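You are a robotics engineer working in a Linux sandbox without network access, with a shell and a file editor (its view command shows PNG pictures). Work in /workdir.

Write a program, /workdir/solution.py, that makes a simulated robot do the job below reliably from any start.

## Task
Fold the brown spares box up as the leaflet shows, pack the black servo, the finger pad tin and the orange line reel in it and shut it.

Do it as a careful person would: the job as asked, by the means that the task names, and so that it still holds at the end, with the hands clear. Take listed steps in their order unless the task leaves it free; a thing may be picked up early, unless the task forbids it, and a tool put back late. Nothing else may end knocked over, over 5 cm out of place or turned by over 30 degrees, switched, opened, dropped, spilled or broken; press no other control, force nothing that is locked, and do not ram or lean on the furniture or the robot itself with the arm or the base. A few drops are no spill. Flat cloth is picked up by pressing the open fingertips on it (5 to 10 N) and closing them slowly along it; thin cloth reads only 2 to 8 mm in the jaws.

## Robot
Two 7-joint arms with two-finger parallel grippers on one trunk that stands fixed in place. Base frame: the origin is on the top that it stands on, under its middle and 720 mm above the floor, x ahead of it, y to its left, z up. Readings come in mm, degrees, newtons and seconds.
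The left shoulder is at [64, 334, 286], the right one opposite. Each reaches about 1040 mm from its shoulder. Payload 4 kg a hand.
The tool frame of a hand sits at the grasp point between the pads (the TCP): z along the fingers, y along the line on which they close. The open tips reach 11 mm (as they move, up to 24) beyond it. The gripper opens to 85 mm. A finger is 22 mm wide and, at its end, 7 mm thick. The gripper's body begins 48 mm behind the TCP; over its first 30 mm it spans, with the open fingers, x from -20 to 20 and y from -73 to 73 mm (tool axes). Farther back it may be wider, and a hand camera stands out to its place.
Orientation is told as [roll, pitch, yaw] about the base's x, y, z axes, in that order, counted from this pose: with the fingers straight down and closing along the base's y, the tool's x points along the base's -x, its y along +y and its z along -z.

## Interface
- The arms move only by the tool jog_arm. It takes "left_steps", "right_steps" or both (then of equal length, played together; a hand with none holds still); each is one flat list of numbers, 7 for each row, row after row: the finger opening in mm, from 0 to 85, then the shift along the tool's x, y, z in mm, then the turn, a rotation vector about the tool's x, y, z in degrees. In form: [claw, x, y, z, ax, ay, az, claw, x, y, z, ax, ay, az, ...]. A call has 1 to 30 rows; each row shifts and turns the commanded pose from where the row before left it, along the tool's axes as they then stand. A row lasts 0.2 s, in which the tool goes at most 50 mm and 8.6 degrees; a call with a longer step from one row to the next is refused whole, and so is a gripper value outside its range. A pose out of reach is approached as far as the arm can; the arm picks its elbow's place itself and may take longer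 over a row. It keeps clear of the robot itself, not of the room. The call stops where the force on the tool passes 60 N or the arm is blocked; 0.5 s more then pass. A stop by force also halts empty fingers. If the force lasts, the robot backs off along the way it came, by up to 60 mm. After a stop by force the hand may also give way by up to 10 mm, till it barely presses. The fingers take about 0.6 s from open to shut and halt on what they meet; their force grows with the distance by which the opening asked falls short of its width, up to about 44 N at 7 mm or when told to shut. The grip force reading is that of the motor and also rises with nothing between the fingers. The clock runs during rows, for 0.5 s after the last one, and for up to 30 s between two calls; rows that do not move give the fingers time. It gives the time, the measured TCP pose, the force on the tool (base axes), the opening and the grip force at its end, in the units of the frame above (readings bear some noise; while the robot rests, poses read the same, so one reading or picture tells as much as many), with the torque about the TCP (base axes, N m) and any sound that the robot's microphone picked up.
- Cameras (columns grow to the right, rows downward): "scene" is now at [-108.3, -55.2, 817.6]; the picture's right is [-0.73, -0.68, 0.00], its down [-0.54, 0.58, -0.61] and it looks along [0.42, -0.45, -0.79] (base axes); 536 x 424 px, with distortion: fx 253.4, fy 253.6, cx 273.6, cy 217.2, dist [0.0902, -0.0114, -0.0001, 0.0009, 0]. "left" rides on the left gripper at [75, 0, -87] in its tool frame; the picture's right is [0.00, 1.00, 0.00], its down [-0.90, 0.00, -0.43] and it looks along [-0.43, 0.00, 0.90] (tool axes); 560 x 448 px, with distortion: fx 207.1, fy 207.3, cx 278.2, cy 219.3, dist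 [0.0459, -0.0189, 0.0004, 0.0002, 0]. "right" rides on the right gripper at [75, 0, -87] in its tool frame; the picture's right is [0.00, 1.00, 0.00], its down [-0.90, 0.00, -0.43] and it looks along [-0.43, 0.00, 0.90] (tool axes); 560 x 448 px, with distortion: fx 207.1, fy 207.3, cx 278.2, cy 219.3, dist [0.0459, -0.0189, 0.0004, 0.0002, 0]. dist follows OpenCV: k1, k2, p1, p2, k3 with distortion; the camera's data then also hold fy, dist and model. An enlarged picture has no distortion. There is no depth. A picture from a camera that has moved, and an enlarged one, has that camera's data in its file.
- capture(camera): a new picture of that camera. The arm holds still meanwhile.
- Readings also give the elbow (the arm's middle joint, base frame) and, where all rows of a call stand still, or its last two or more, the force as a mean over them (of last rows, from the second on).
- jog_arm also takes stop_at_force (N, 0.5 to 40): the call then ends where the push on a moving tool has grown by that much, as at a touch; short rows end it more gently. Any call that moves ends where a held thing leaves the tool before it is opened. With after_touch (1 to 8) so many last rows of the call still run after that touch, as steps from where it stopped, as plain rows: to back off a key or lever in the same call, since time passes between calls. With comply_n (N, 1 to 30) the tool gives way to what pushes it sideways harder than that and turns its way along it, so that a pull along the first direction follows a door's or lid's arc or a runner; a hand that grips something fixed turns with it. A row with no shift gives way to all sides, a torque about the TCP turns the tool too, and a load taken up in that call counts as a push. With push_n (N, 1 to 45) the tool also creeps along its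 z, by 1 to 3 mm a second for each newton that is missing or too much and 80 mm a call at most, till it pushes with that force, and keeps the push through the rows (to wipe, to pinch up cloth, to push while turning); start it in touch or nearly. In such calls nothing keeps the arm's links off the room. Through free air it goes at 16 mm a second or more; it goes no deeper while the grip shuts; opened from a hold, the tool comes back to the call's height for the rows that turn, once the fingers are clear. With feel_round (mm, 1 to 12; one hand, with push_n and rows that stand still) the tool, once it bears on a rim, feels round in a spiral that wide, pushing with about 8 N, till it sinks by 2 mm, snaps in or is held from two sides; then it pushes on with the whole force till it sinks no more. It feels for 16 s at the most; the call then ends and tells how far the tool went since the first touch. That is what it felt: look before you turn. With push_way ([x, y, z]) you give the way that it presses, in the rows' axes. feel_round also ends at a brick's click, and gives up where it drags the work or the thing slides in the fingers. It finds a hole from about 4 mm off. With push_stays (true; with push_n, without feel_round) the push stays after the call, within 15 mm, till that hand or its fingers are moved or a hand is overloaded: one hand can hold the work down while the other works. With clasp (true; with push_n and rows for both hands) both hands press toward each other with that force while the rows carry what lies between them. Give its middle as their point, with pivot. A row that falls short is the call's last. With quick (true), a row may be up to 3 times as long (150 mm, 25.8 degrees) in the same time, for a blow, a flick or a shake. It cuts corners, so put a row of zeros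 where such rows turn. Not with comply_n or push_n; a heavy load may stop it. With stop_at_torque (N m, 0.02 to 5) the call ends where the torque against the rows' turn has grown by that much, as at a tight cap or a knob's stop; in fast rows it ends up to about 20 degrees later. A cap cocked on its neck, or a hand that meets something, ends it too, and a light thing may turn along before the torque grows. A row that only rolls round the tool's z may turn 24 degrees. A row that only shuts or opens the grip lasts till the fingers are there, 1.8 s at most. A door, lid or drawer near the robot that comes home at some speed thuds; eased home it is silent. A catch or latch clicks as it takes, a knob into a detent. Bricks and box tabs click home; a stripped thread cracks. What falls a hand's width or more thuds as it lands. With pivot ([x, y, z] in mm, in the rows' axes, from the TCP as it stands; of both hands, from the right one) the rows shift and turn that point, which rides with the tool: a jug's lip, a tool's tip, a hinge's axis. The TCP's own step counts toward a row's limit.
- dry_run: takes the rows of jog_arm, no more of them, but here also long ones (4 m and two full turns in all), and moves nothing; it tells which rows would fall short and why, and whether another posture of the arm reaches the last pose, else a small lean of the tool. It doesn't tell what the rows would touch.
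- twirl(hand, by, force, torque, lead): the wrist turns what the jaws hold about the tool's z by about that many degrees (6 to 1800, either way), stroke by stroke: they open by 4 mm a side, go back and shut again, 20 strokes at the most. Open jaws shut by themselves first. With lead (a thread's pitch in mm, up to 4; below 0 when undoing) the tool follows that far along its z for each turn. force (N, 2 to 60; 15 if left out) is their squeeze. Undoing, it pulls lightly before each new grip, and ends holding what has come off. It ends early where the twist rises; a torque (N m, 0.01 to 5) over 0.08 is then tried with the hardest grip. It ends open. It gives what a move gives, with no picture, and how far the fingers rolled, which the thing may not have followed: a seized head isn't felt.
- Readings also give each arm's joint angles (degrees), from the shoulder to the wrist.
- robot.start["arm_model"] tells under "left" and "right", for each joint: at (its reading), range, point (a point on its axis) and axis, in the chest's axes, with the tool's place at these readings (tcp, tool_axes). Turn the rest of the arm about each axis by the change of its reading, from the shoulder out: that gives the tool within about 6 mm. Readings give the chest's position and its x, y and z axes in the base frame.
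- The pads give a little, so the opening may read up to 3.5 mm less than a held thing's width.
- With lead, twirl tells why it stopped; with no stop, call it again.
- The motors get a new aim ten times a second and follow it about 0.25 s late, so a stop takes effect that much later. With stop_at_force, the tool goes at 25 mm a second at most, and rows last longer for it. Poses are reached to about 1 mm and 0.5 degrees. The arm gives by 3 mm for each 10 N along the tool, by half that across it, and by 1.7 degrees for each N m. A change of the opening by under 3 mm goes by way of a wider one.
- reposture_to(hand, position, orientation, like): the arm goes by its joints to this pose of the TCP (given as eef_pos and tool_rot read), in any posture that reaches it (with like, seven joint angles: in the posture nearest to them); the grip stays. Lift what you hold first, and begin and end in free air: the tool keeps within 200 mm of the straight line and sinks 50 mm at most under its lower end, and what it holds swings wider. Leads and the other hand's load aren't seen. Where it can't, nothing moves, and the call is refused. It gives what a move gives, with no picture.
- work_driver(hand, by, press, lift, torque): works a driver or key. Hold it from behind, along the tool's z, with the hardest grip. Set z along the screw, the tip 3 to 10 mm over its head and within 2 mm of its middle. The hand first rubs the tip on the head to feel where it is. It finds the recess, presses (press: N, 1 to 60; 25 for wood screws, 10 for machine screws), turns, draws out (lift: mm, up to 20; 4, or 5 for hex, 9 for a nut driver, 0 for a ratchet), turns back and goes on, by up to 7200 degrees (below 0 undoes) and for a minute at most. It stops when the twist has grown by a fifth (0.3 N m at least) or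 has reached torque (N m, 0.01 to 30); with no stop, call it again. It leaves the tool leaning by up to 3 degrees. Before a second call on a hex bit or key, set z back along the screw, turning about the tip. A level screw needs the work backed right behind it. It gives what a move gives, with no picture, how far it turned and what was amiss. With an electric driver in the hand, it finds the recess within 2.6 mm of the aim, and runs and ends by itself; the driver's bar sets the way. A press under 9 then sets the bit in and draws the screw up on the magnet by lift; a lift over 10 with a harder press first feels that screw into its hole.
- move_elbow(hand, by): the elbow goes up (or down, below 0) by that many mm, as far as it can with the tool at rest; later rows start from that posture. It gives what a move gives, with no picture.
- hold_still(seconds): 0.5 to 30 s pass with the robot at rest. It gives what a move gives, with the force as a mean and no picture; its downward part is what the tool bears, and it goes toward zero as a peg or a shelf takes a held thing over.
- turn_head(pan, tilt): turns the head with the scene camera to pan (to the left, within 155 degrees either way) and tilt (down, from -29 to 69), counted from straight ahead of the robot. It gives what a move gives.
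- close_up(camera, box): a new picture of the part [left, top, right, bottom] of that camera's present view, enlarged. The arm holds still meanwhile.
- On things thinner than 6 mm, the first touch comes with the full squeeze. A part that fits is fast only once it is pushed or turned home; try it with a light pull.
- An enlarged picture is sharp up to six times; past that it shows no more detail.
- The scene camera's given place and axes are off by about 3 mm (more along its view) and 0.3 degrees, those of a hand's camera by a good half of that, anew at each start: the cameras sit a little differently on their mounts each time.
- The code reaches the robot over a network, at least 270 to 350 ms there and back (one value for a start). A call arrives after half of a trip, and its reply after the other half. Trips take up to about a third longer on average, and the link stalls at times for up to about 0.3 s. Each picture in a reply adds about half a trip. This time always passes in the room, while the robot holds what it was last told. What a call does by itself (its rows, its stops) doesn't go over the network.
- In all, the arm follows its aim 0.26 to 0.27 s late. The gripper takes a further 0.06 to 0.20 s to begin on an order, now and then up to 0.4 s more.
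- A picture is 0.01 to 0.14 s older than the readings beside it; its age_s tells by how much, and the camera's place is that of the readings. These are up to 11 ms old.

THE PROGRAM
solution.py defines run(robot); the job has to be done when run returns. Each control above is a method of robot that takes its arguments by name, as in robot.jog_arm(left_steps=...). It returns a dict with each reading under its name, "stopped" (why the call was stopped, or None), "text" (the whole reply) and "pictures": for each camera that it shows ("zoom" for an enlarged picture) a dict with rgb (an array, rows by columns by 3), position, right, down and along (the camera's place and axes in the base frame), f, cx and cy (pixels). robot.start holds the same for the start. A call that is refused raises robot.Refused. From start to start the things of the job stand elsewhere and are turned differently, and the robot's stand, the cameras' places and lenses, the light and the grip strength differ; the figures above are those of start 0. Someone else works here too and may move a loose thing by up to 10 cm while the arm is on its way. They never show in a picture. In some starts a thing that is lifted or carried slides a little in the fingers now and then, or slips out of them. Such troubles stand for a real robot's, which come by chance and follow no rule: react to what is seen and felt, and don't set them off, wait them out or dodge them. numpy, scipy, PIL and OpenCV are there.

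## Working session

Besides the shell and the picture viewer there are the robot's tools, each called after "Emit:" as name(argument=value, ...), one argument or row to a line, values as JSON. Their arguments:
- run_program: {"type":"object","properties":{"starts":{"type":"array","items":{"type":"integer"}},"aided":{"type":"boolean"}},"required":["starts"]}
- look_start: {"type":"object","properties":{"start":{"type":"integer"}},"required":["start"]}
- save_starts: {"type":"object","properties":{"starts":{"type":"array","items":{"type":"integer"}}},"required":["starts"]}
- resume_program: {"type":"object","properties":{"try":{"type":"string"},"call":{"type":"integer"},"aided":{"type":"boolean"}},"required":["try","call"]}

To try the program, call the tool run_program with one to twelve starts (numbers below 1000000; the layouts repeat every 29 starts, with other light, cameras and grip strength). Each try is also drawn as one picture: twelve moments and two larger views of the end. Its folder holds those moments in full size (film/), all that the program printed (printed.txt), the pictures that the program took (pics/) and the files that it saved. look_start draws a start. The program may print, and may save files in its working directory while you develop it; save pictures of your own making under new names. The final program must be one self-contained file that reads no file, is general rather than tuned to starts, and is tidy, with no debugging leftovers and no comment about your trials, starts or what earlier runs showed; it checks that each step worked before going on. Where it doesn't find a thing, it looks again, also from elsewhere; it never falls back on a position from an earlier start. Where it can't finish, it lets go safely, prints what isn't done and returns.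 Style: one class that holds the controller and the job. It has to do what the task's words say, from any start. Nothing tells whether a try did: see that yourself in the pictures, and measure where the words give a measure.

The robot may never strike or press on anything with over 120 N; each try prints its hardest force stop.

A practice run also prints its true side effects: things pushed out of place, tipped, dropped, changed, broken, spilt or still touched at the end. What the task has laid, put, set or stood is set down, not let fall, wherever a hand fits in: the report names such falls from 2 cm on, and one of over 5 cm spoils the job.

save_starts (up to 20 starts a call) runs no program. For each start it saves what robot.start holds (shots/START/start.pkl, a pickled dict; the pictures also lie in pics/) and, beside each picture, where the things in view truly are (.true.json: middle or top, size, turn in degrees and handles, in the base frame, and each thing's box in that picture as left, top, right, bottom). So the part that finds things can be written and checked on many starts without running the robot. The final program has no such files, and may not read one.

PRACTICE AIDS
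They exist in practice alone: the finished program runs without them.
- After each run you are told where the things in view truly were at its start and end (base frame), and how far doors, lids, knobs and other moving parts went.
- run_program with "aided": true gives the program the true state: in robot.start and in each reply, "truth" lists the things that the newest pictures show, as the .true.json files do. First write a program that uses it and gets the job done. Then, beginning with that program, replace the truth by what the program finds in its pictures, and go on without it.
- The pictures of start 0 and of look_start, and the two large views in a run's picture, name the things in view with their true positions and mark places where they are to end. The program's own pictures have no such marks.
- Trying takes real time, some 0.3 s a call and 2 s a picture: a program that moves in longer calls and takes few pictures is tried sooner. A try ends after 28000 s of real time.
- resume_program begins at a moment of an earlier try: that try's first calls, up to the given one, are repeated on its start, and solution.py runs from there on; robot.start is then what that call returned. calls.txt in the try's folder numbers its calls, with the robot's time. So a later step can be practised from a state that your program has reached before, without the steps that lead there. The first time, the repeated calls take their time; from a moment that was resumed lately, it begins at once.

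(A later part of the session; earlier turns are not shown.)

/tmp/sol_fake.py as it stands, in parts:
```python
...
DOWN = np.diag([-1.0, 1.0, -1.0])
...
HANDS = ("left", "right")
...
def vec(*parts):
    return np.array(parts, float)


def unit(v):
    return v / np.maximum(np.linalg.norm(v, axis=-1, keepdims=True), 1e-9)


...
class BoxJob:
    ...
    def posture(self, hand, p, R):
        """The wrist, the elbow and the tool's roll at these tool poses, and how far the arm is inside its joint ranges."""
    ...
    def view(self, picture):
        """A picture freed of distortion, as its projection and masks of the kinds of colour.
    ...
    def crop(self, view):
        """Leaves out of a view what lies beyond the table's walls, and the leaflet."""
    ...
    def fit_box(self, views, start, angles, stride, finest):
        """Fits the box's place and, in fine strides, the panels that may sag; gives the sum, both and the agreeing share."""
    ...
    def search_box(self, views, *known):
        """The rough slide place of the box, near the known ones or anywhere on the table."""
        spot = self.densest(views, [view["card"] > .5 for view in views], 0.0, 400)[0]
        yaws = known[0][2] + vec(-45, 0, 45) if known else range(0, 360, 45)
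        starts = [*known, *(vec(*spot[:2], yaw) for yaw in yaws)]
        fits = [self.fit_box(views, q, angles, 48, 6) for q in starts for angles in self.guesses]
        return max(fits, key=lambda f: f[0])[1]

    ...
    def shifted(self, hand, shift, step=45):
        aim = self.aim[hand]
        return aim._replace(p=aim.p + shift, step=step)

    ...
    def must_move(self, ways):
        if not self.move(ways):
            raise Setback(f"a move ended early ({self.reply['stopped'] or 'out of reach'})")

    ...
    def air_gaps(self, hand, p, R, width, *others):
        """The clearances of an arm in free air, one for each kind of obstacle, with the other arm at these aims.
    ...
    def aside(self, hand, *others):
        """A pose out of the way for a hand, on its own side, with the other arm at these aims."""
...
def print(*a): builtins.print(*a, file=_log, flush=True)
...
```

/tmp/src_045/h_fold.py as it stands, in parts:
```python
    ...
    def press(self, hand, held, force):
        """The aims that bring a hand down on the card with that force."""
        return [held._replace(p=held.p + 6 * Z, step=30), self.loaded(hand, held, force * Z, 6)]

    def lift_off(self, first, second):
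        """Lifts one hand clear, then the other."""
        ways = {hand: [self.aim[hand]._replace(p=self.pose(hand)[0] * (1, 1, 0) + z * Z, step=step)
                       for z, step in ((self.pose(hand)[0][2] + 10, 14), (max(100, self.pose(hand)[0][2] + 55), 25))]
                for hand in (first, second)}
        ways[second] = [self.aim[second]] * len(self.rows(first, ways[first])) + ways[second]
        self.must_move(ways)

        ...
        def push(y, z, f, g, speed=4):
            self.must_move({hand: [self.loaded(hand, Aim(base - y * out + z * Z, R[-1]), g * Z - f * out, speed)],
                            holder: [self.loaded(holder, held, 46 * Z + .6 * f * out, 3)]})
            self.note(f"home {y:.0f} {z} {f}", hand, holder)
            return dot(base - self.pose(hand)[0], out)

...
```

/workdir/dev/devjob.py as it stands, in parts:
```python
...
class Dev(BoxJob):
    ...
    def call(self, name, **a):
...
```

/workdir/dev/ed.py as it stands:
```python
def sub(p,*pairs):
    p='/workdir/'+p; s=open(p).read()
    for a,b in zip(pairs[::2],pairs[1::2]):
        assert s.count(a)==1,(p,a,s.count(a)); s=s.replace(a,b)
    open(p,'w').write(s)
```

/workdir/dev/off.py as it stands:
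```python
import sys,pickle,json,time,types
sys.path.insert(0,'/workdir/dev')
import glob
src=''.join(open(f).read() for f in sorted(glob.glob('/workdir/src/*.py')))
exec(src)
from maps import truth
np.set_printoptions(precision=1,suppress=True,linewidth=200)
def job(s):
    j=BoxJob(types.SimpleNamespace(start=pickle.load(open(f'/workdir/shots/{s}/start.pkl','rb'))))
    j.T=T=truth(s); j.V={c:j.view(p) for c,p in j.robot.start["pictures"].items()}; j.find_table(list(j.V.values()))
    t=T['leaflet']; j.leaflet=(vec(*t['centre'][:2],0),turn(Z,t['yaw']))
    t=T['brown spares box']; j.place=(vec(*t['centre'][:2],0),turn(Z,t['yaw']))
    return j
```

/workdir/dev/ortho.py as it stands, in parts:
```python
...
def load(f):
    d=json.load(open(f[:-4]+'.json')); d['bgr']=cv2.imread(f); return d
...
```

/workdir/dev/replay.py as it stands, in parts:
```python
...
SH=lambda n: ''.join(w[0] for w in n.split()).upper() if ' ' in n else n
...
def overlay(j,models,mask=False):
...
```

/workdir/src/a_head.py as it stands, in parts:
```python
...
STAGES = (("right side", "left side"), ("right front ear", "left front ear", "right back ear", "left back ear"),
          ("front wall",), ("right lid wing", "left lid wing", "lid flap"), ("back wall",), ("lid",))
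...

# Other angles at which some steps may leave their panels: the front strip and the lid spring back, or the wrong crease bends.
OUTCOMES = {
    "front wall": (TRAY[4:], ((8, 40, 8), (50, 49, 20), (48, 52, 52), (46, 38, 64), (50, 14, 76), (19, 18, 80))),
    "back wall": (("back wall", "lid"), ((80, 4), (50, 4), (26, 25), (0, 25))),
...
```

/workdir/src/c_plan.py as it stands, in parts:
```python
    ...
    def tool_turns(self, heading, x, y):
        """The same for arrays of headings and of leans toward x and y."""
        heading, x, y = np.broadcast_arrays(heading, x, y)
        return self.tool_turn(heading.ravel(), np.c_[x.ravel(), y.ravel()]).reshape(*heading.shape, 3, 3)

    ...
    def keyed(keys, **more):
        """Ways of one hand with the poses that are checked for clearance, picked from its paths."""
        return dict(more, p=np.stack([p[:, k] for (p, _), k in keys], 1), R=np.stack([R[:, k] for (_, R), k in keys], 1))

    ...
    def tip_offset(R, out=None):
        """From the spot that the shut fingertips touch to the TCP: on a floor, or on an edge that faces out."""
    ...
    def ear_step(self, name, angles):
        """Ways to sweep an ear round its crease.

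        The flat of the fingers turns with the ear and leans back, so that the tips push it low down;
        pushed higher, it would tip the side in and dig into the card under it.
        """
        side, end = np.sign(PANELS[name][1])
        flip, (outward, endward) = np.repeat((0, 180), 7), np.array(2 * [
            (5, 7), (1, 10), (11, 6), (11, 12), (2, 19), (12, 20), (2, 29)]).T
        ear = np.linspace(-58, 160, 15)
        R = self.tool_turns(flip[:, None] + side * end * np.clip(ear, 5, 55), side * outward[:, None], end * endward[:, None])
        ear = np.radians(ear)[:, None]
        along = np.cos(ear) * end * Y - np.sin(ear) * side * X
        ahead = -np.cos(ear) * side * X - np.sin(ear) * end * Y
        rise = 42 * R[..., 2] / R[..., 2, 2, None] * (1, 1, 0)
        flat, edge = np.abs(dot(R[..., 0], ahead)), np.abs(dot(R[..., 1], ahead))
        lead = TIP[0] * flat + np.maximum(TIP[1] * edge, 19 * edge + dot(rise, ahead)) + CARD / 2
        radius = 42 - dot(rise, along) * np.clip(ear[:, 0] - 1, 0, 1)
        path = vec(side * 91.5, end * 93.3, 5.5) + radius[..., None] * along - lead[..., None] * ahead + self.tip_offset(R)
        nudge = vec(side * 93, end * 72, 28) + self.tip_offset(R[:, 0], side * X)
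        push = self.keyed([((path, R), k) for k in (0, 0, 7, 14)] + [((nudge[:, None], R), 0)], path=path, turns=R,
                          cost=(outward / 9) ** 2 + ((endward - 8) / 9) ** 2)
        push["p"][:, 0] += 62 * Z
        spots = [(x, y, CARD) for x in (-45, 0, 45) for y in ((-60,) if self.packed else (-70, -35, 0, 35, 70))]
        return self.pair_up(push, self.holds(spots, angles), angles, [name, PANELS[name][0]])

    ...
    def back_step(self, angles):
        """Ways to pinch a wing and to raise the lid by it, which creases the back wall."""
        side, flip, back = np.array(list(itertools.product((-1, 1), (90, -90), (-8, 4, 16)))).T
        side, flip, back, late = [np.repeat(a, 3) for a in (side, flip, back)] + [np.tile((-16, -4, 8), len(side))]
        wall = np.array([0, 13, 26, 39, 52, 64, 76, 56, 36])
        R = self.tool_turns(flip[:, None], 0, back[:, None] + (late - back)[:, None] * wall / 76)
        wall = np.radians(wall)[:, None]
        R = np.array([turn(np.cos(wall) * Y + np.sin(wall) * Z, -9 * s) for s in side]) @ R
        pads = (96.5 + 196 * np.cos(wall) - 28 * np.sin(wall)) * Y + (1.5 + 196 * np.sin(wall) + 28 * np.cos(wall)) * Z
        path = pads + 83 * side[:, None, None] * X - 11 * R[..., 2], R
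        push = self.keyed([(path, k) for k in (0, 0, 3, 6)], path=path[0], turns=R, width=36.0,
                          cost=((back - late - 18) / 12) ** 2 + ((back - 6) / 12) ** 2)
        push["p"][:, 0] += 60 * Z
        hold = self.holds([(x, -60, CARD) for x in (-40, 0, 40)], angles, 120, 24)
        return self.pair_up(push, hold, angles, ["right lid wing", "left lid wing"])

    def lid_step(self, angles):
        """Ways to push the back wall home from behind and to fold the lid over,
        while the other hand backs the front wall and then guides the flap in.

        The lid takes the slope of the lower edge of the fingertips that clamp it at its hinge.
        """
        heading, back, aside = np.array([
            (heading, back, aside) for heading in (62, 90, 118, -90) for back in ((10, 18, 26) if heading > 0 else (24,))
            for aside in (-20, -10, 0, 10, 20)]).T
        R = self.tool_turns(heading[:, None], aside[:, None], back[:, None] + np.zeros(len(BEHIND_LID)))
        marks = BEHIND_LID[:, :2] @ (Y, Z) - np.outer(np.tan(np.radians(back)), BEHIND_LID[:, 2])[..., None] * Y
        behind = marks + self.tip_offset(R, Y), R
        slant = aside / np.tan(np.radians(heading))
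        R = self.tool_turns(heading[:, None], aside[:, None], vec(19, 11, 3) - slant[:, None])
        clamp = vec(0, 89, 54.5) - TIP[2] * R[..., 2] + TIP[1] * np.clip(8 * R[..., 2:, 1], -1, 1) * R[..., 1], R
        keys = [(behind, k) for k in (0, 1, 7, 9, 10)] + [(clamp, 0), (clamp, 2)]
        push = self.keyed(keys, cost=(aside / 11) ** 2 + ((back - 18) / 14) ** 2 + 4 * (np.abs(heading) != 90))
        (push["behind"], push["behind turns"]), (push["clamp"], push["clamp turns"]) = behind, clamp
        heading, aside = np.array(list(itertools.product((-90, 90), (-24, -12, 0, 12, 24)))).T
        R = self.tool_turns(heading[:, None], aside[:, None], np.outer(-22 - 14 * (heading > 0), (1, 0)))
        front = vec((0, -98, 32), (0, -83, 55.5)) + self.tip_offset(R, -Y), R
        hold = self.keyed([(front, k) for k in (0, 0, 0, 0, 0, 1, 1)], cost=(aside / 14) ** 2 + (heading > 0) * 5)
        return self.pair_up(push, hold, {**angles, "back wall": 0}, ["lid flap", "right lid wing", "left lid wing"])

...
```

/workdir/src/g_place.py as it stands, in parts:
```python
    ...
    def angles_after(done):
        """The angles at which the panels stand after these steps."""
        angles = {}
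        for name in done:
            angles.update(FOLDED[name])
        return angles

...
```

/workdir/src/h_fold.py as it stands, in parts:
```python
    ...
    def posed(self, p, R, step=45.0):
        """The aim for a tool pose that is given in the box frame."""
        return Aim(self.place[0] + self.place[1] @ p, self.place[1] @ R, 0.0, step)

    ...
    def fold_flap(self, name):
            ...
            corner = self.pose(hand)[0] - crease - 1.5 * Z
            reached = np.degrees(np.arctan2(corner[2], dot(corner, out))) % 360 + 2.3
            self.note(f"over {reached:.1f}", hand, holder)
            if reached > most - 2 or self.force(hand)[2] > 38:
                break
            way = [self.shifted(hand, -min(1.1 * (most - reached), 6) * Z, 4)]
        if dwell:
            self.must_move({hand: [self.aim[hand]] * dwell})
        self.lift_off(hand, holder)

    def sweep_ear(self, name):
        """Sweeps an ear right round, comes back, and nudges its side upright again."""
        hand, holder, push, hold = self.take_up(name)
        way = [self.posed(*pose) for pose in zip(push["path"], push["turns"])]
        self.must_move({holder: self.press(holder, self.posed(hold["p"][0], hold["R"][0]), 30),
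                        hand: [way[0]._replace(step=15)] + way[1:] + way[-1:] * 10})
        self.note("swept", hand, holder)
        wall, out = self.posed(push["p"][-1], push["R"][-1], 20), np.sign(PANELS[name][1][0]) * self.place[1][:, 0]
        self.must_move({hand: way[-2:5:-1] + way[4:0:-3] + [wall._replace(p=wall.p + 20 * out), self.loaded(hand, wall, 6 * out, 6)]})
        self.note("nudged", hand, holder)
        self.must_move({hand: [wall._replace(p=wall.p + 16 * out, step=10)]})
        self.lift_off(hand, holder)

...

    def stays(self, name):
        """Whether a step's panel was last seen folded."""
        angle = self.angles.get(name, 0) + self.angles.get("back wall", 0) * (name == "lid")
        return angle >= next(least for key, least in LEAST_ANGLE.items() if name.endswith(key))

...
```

View /tmp/m1.png

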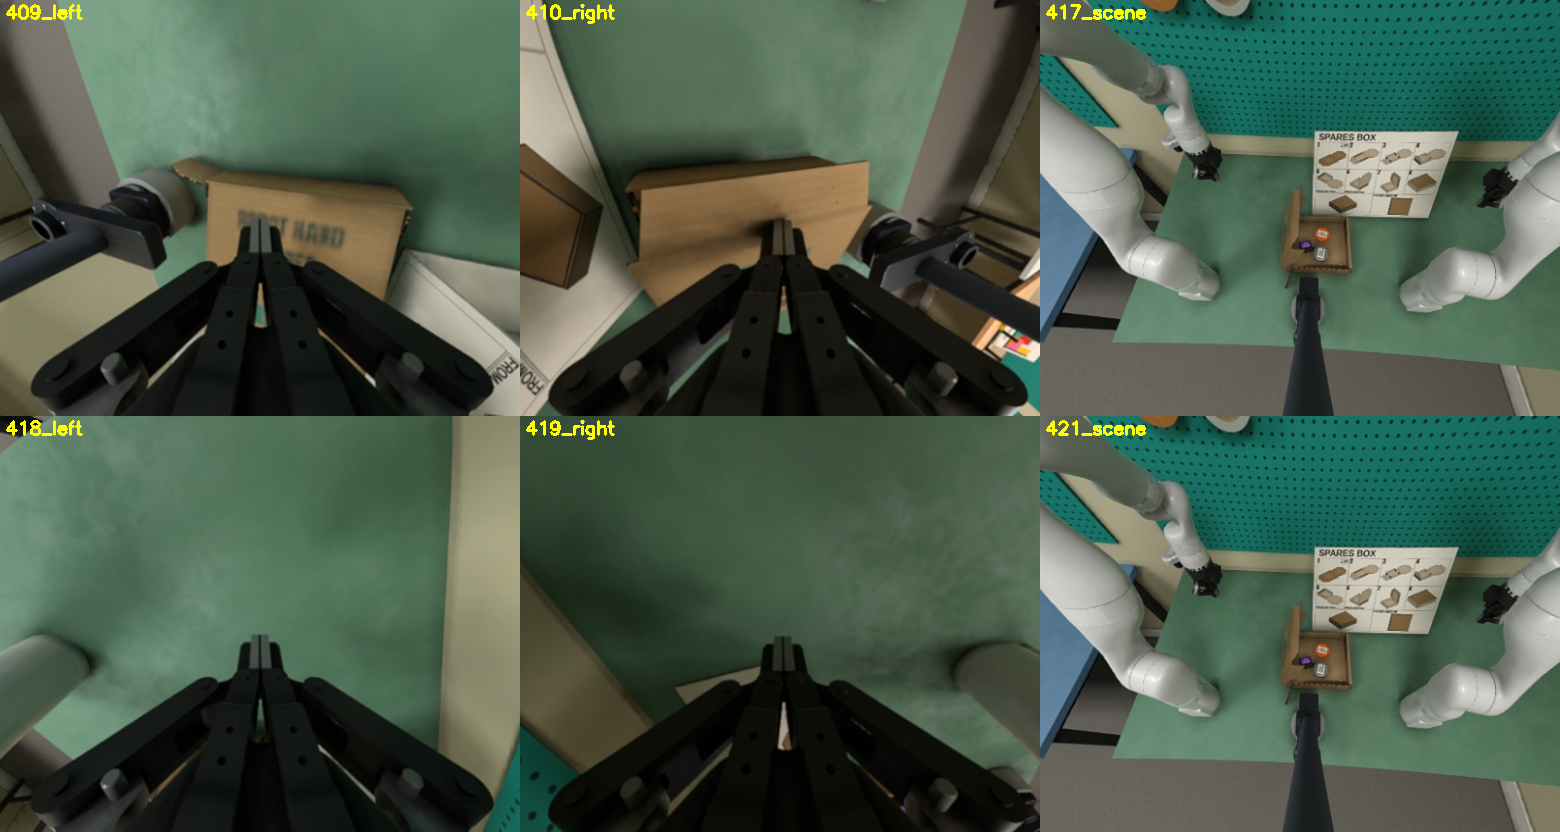

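View /tmp/m2.png

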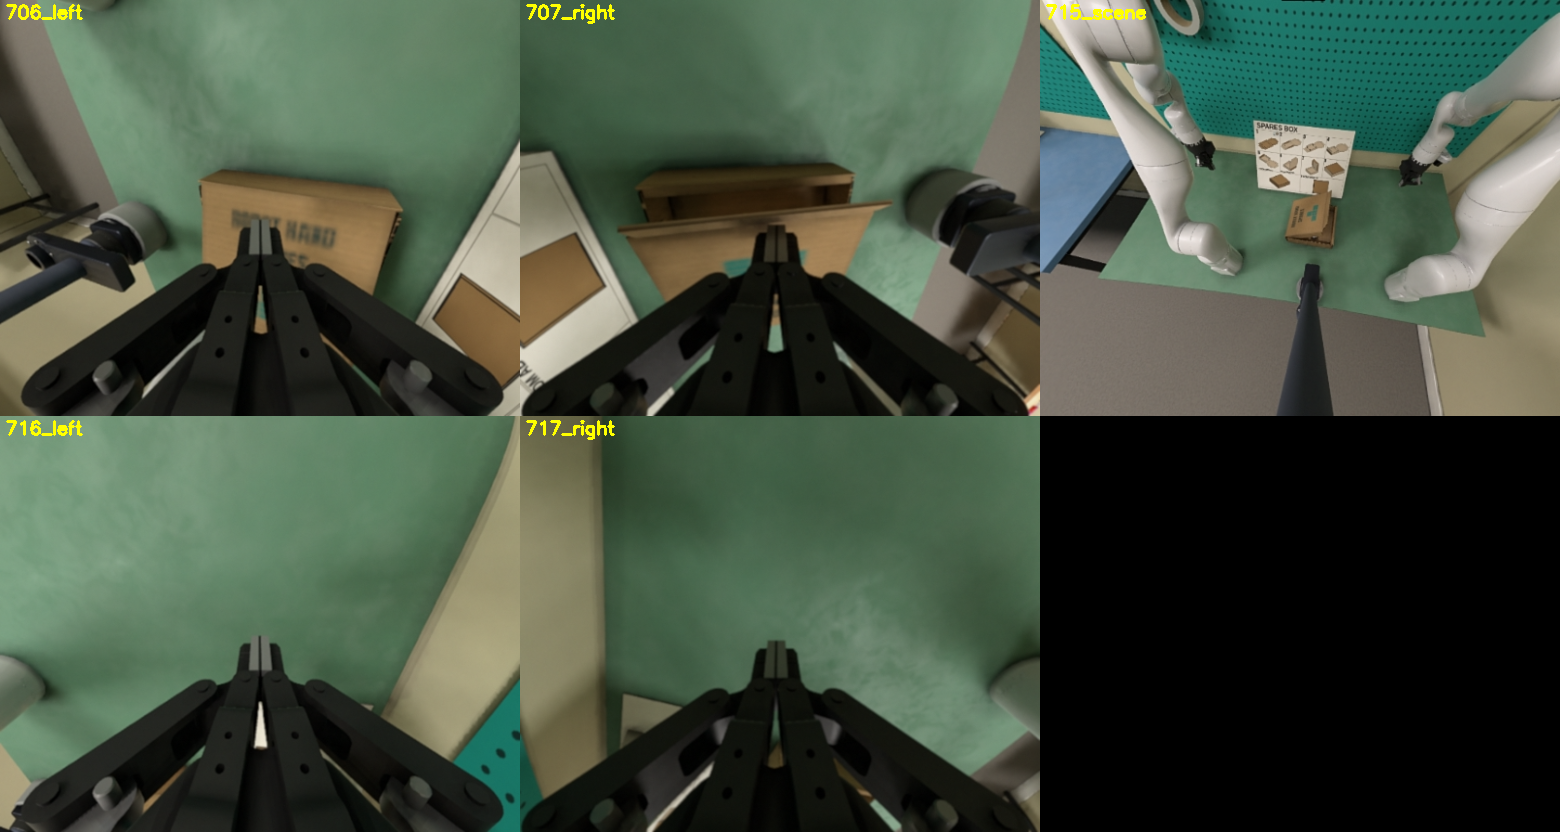

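View /tmp/m3.png

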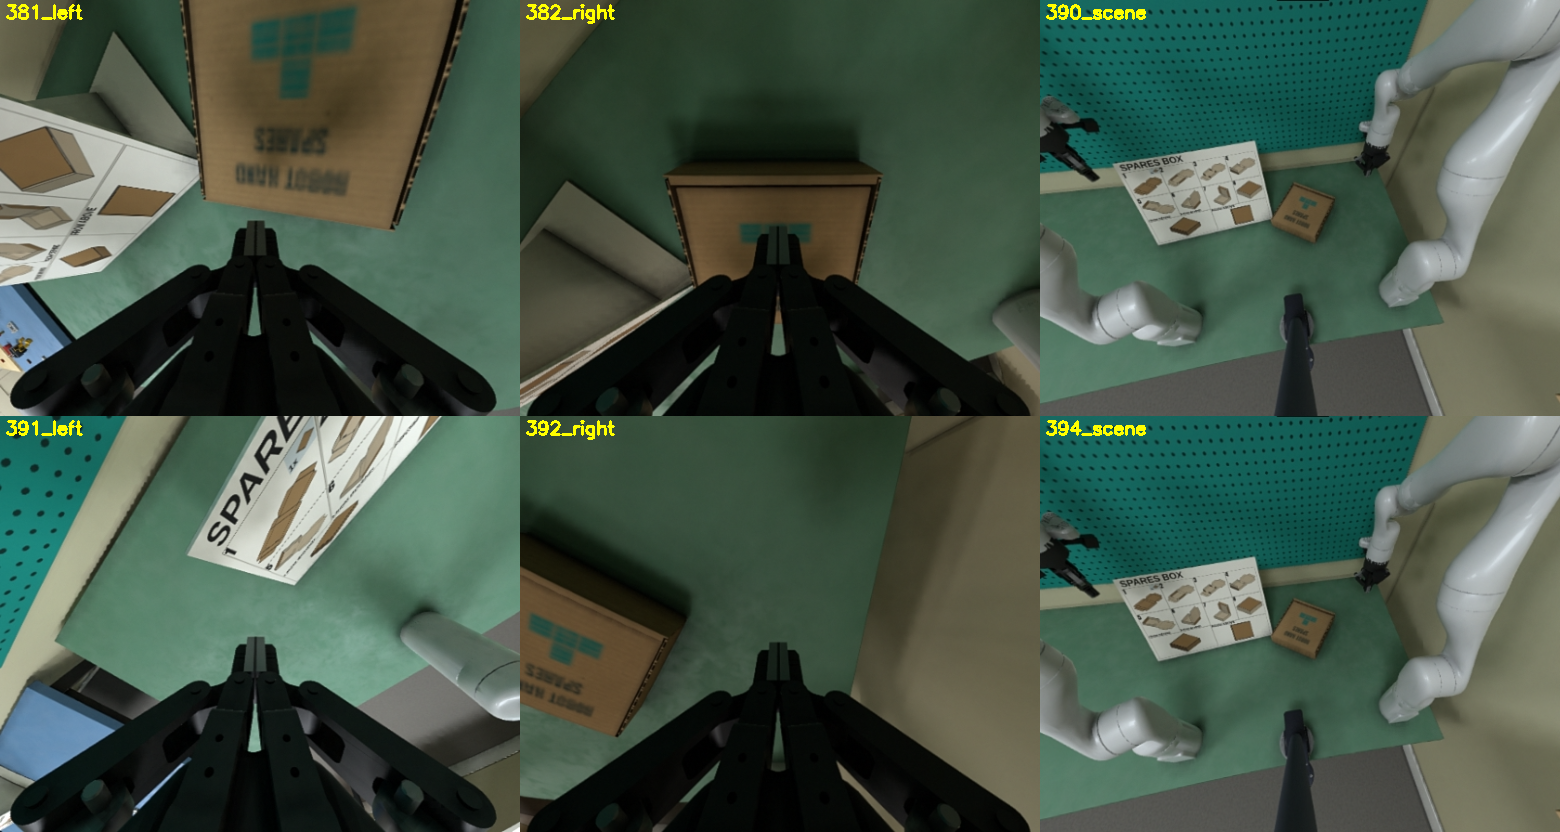

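```bash
cd /workdir; cat >> dev/replay.py <<'EOF'
def from_pics(run,s,names,poses=None):
    """job with views from a final-build run; hand poses from the hand pictures among names (or poses)"""
    j=job(s%29); d=f'/workdir/runs/{run}/pics/'; j.reply=dict(j.reply); P={}
    for n in list(names)+list(poses or []):
        p=json.load(open(d+n+'.json')); p['rgb']=cv2.imread(d+n+'.png')[...,::-1].copy(); P[n]=p; h=n.split('_')[1]
        if h in HANDS:
            y=vec(*p['right']); dn,al=vec(*p['down']),vec(*p['along']); x=-.9*dn-.43*al; z=-.43*dn+.9*al
            R=np.stack([unit(x),y,unit(z)],1); t=vec(*p['position'])-R@vec(75,0,-87)
            j.reply[h+'_eef_pos']=t; j.reply[h+'_tool_rot']=Rotation.from_matrix(R@DOWN).as_euler('xyz',degrees=True); j.reply[h+'_gripper_width']=0.
            j.reply[h+'_elbow']=j.posture(h,t,R)[1]
    j.pics=[P[n] for n in names]; j.views=[j.crop(j.view(p)) for p in j.pics]
    return j
EOF
ls runs/068_start54/pics | grep png | tr '\n' ' ' | cut -c1-1400
```

```text
000_left.png 000_right.png 000_scene.png 002_scene.png 006_right.png 007_scene.png 012_right.png 025_right.png 028_right.png 040_right.png 053_left.png 054_right.png 064_left.png 065_right.png 070_right.png 077_right.png 090_left.png 091_right.png 101_left.png 102_right.png 112_scene.png 113_left.png 114_right.png 119_right.png 126_right.png 136_left.png 137_right.png 144_left.png 145_right.png 149_left.png 150_right.png 157_left.png 158_right.png 162_right.png 169_right.png 179_left.png 180_right.png 187_left.png 188_right.png 192_right.png 199_right.png 205_left.png 206_right.png 213_left.png 214_right.png 222_left.png 223_right.png 249_left.png 250_right.png 255_left.png 256_right.png 258_scene.png 270_left.png 271_right.png 274_scene.png 277_left.png 278_right.png 289_left.png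 290_right.png 295_left.png 296_right.png 304_left.png 305_right.png 310_right.png 322_right.png 325_right.png 330_scene.png 331_left.png 332_right.png 334_scene.png 336_right.png 338_right.png 349_right.png 352_right.png 366_right.png 370_left.png 371_right.png 379_left.png 380_right.png 383_right.png 389_right.png 393_left.png 395_right.png 409_left.png 410_right.png 417_scene.png 418_left.png 419_right.png 421_scene.png 
```

```bash
cd /workdir; cat > /tmp/ear1.py <<'EOF'
import sys; sys.path.insert(0,'/workdir/dev')
from replay import *
j=from_pics('068_start54',54,['187_left','188_right'])
j.done=['right side','left side','right front ear','left front ear']
for done in (j.done,):
    base=j.angles_after(done)
    j.guesses=[base]
    q=j.search_box(j.views); q=j.fit_box(j.views,q,base,12,1)[1]; print(q)
    ms=[]
    for a in (86,27,-37,-80):
        w,q2,ang,ag=j.fit_box(j.views,q,{**base,'left back ear':a},4,.5); print(a,round(w),q2,round(ag,3),{SH(k):round(v) for k,v in ang.items()})
        if a in(86,-80): ms.append((q2,ang,(0,255,255) if a==86 else (0,0,255)))
cv2.imwrite('/tmp/m.png',np.vstack([overlay(j,ms),overlay(j,ms,True)]))
EOF
python /tmp/ear1.py
```

```text
[252.5 185.5 -63.8]
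86 107797 [255.5 187.5 -63.9] 0.962 {'RS': 89, 'RFE': 84, 'RBE': -37, 'LS': 86, 'LFE': 88, 'LBE': 88}
27 107697 [255.  187.  -63.9] 0.961 {'RS': 90, 'RFE': 84, 'RBE': -37, 'LS': 86, 'LFE': 88, 'LBE': 27}
-37 107967 [251.  185.  -63.8] 0.969 {'RS': 90, 'RFE': 86, 'RBE': -37, 'LS': 86, 'LFE': 86, 'LBE': -54}
-80 110208 [253.5 187.  -64. ] 0.984 {'RS': 88, 'RFE': 84, 'RBE': -37, 'LS': 87, 'LFE': 88, 'LBE': -75}
```

View /tmp/m.png

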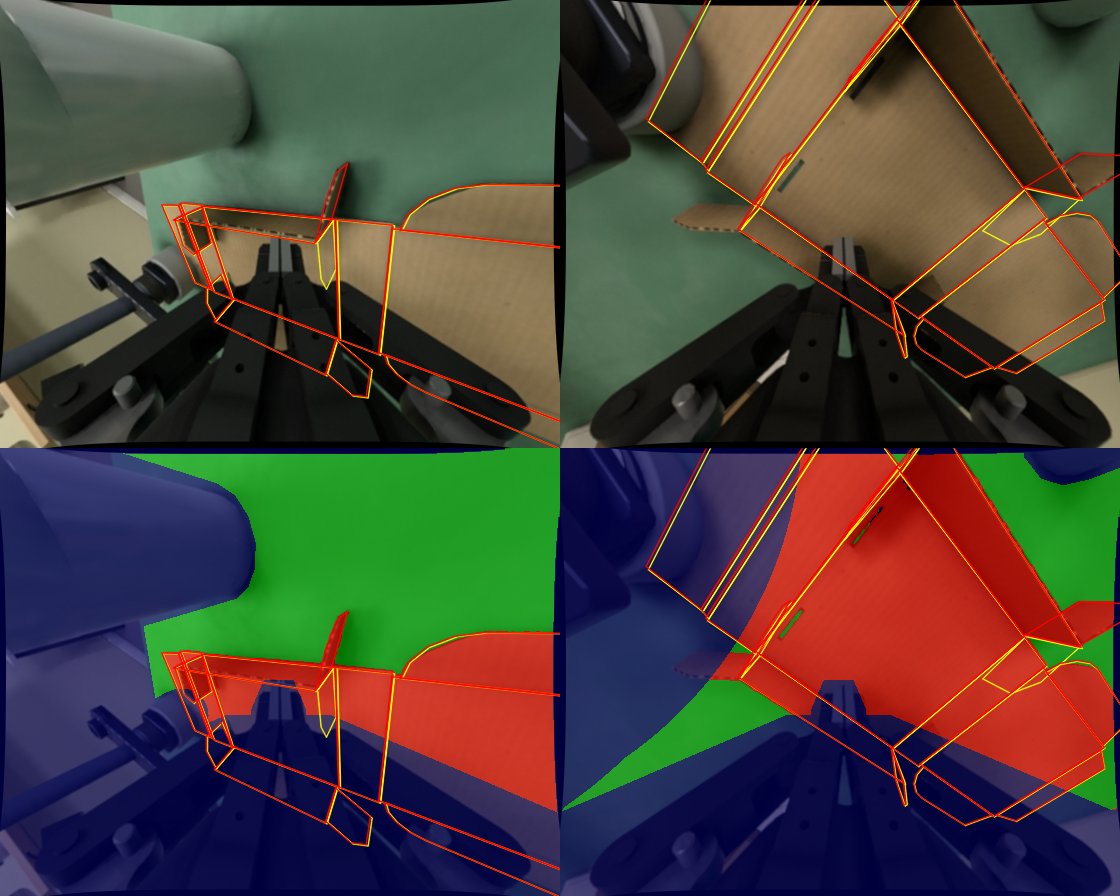

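```bash
cd /workdir; cat > /tmp/p1.py <<'EOF'
import sys; sys.path.insert(0,'dev')
from ed import sub
sub('src/a_head.py',
'''# Other angles at which some steps may leave their panels: the front strip and the lid spring back, or the wrong crease bends.
OUTCOMES = {
''','''# Other angles at which some steps may leave their panels: they spring back, or a crease bends that should not or the wrong way.
OUTCOMES = {
    **{ear: ((ear,), ((27,), (-80,))) for ear in STAGES[1]},
''')
sub('src/c_plan.py',
'''        ear = np.linspace(-58, 160, 15)
''','''        ear = np.linspace(-105, 160, 18)
''',
'''        push = self.keyed([((path, R), k) for k in (0, 0, 7, 14)] + [((nudge[:, None], R), 0)], path=path, turns=R,
                          cost=(outward / 9) ** 2 + ((endward - 8) / 9) ** 2)
''','''        push = self.keyed([((path, R), k) for k in (3, 3, 10, 17)] + [((nudge[:, None], R), 0)], path=path, turns=R,
                          cost=(outward / 9) ** 2 + ((endward - 8) / 9) ** 2 + 5 * (endward > 25))
''',
'''        """Ways to pinch a wing and to raise the lid by it, which creases the back wall."""
        side, flip, back = np.array(list(itertools.product((-1, 1), (90, -90), (-8, 4, 16)))).T
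        side, flip, back, late = [np.repeat(a, 3) for a in (side, flip, back)] + [np.tile((-16, -4, 8), len(side))]
''','''        """Ways to pinch a wing and to raise the lid by it, which creases the back wall.

        The hand ends leaning forward, as it would else press the lid's flap flat again.
        """
        side, flip, back, late = np.array(list(itertools.product((-1, 1), (90, -90), (-8, 4, 16), (-18, -12, -6)))).T
''',
'''cost=((back - late - 18) / 12) ** 2 + ((back - 6) / 12) ** 2)''','''cost=((back - late - 18) / 12) ** 2 + ((back - 6) / 12) ** 2 + ((late + 18) / 6) ** 2)''',
'''        The lid takes the slope of the lower edge of the fingertips that clamp it at its hinge.
''','''        The lid takes the slope of the lower edge of the fingertips that clamp it at its hinge.
        The hand at the front wall leans well away, so that the flap passes it.
''',
'''        heading, aside = np.array(list(itertools.product((-90, 90), (-24, -12, 0, 12, 24)))).T
        R = self.tool_turns(heading[:, None], aside[:, None], np.outer(-22 - 14 * (heading > 0), (1, 0)))
        front = vec((0, -98, 32), (0, -83, 55.5)) + self.tip_offset(R, -Y), R
        hold = self.keyed([(front, k) for k in (0, 0, 0, 0, 0, 1, 1)], cost=(aside / 14) ** 2 + (heading > 0) * 5)
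''','''        heading, aside, away = np.array(list(itertools.product((-90, 90), (-24, -12, 0, 12, 24), (34, 24)))).T
        R = self.tool_turns(heading[:, None], aside[:, None], np.outer(-away - 10 * (heading > 0), (1, 0)))
        front = vec((0, -98, 30), (0, -83, 55.5)) + self.tip_offset(R, -Y), R
        hold = self.keyed([(front, k) for k in (0, 0, 0, 0, 0, 1, 1)], cost=(aside / 14) ** 2 + 5 * (heading > 0) + 4 * (away < 30))
''')
sub('src/h_fold.py',
'''        way = [self.posed(*pose) for pose in zip(push["path"], push["turns"])]
        self.must_move({holder: self.press(holder, self.posed(hold["p"][0], hold["R"][0]), 30),
                        hand: [way[0]._replace(step=15)] + way[1:] + way[-1:] * 10})
''','''        way = [self.posed(*pose) for pose in zip(push["path"], push["turns"])]
        first = 0 if self.angles[name] < -52 else 3
        if not first:
            self.must_move({hand: [way[0]._replace(p=way[0].p + 62 * Z)]})
        self.must_move({holder: self.press(holder, self.posed(hold["p"][0], hold["R"][0]), 30),
                        hand: [way[first]._replace(step=15)] + way[first + 1:] + way[-1:] * 10})
''',
'''way[-2:5:-1] + way[4:0:-3] +''','''way[-2:8:-1] + way[7:3:-3] +''',
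'''        self.lift_off(hand, holder)
        if not tucked:
''','''        self.lift_off(hand, holder)
        self.stand_back(120)
        if not tucked:
''',
'''    def stays(self, name):
''','''    def stand_back(self, most):
        """Raises both hands as far as there is room, and gives the card time to spring back if it will."""
        rises = np.linspace(0, most, 5)[:, None] * Z
        gaps = [self.air_gaps(hand, aim.p + rises, aim.R, aim.width)[:, :5].min(1) for hand, aim in self.aim.items()]
        rise = rises[np.cumprod(np.min(gaps, 0)[1:] > 8).sum()]
        self.must_move({hand: [self.shifted(hand, rise, 30)] for hand in HANDS})
        self.call("hold_still", seconds=3)

    def stays(self, name):
''')
EOF
python /tmp/p1.py; grep -n "hold_still" dev/fake.py dev/devjob.py | head; cat dev/fake.py | head -70
```

```text
"""kinematic fake robot for dry tests: python dev/fake.py START"""
import os; os.environ['OMP_NUM_THREADS']=os.environ['OPENBLAS_NUM_THREADS']='1'
import sys,pickle,json,os,copy,numpy as np
sys.path.insert(0,'/workdir/dev')
from maps import truth
from scipy.spatial.transform import Rotation as Rot
DOWN=np.diag([-1.,1,-1])
class Fake:
    class Refused(Exception): pass
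    def __init__(s,n):
        s.start=pickle.load(open(f'/workdir/shots/{n}/start.pkl','rb')); T=truth(n); s.start['truth']=list(T.values()); s.r=dict(s.start); s.r.pop('truth'); s.job=None
    def jog_arm(s,**a):
        s.r=dict(s.r)
        for h in ('left','right'):
            if h+'_steps' in a:
                rows=np.array(a[h+'_steps']).reshape(-1,7); assert len(rows)<=30
                p=np.array(s.r[h+'_eef_pos'],float); R=Rot.from_euler('xyz',s.r[h+'_tool_rot'],degrees=True).as_matrix()@DOWN
                for r in rows:
                    assert np.linalg.norm(r[1:4])<=50 and np.linalg.norm(r[4:])<=8.6 and 0<=r[0]<=85,r
                    p=p+R@r[1:4]; R=R@Rot.from_rotvec(np.radians(r[4:])).as_matrix()
                s.r[h+'_eef_pos']=list(p); s.r[h+'_tool_rot']=list(Rot.from_matrix(R@DOWN).as_euler('xyz',degrees=True)); s.r[h+'_gripper_width']=r[0]
        s.r['time']+=.9+.2*len(rows); return s.r
    def __getattr__(s,n): return lambda **a:s.r
if __name__=='__main__':
  os.environ['OMP_NUM_THREADS']='1'
  for n in eval(sys.argv[1]):
    os.makedirs(f'/tmp/fake{n}',exist_ok=True); os.chdir(f'/tmp/fake{n}'); g={}; exec(open(os.environ.get('SOL','/workdir/solution.py')).read(),g)
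    F=Fake(n)
    if 'STATE' in g:
        import base64; st=pickle.loads(base64.b64decode(g['STATE'][0]))
        for h,(p,R,*_) in st['aim'].items():
            for d in (F.r,F.start): d[h+'_eef_pos']=list(p); d[h+'_tool_rot']=list(Rot.from_matrix(R@DOWN).as_euler('xyz',degrees=True))
    print('==',n,end=' '); g['run'](F); sys.stdout.flush()
```

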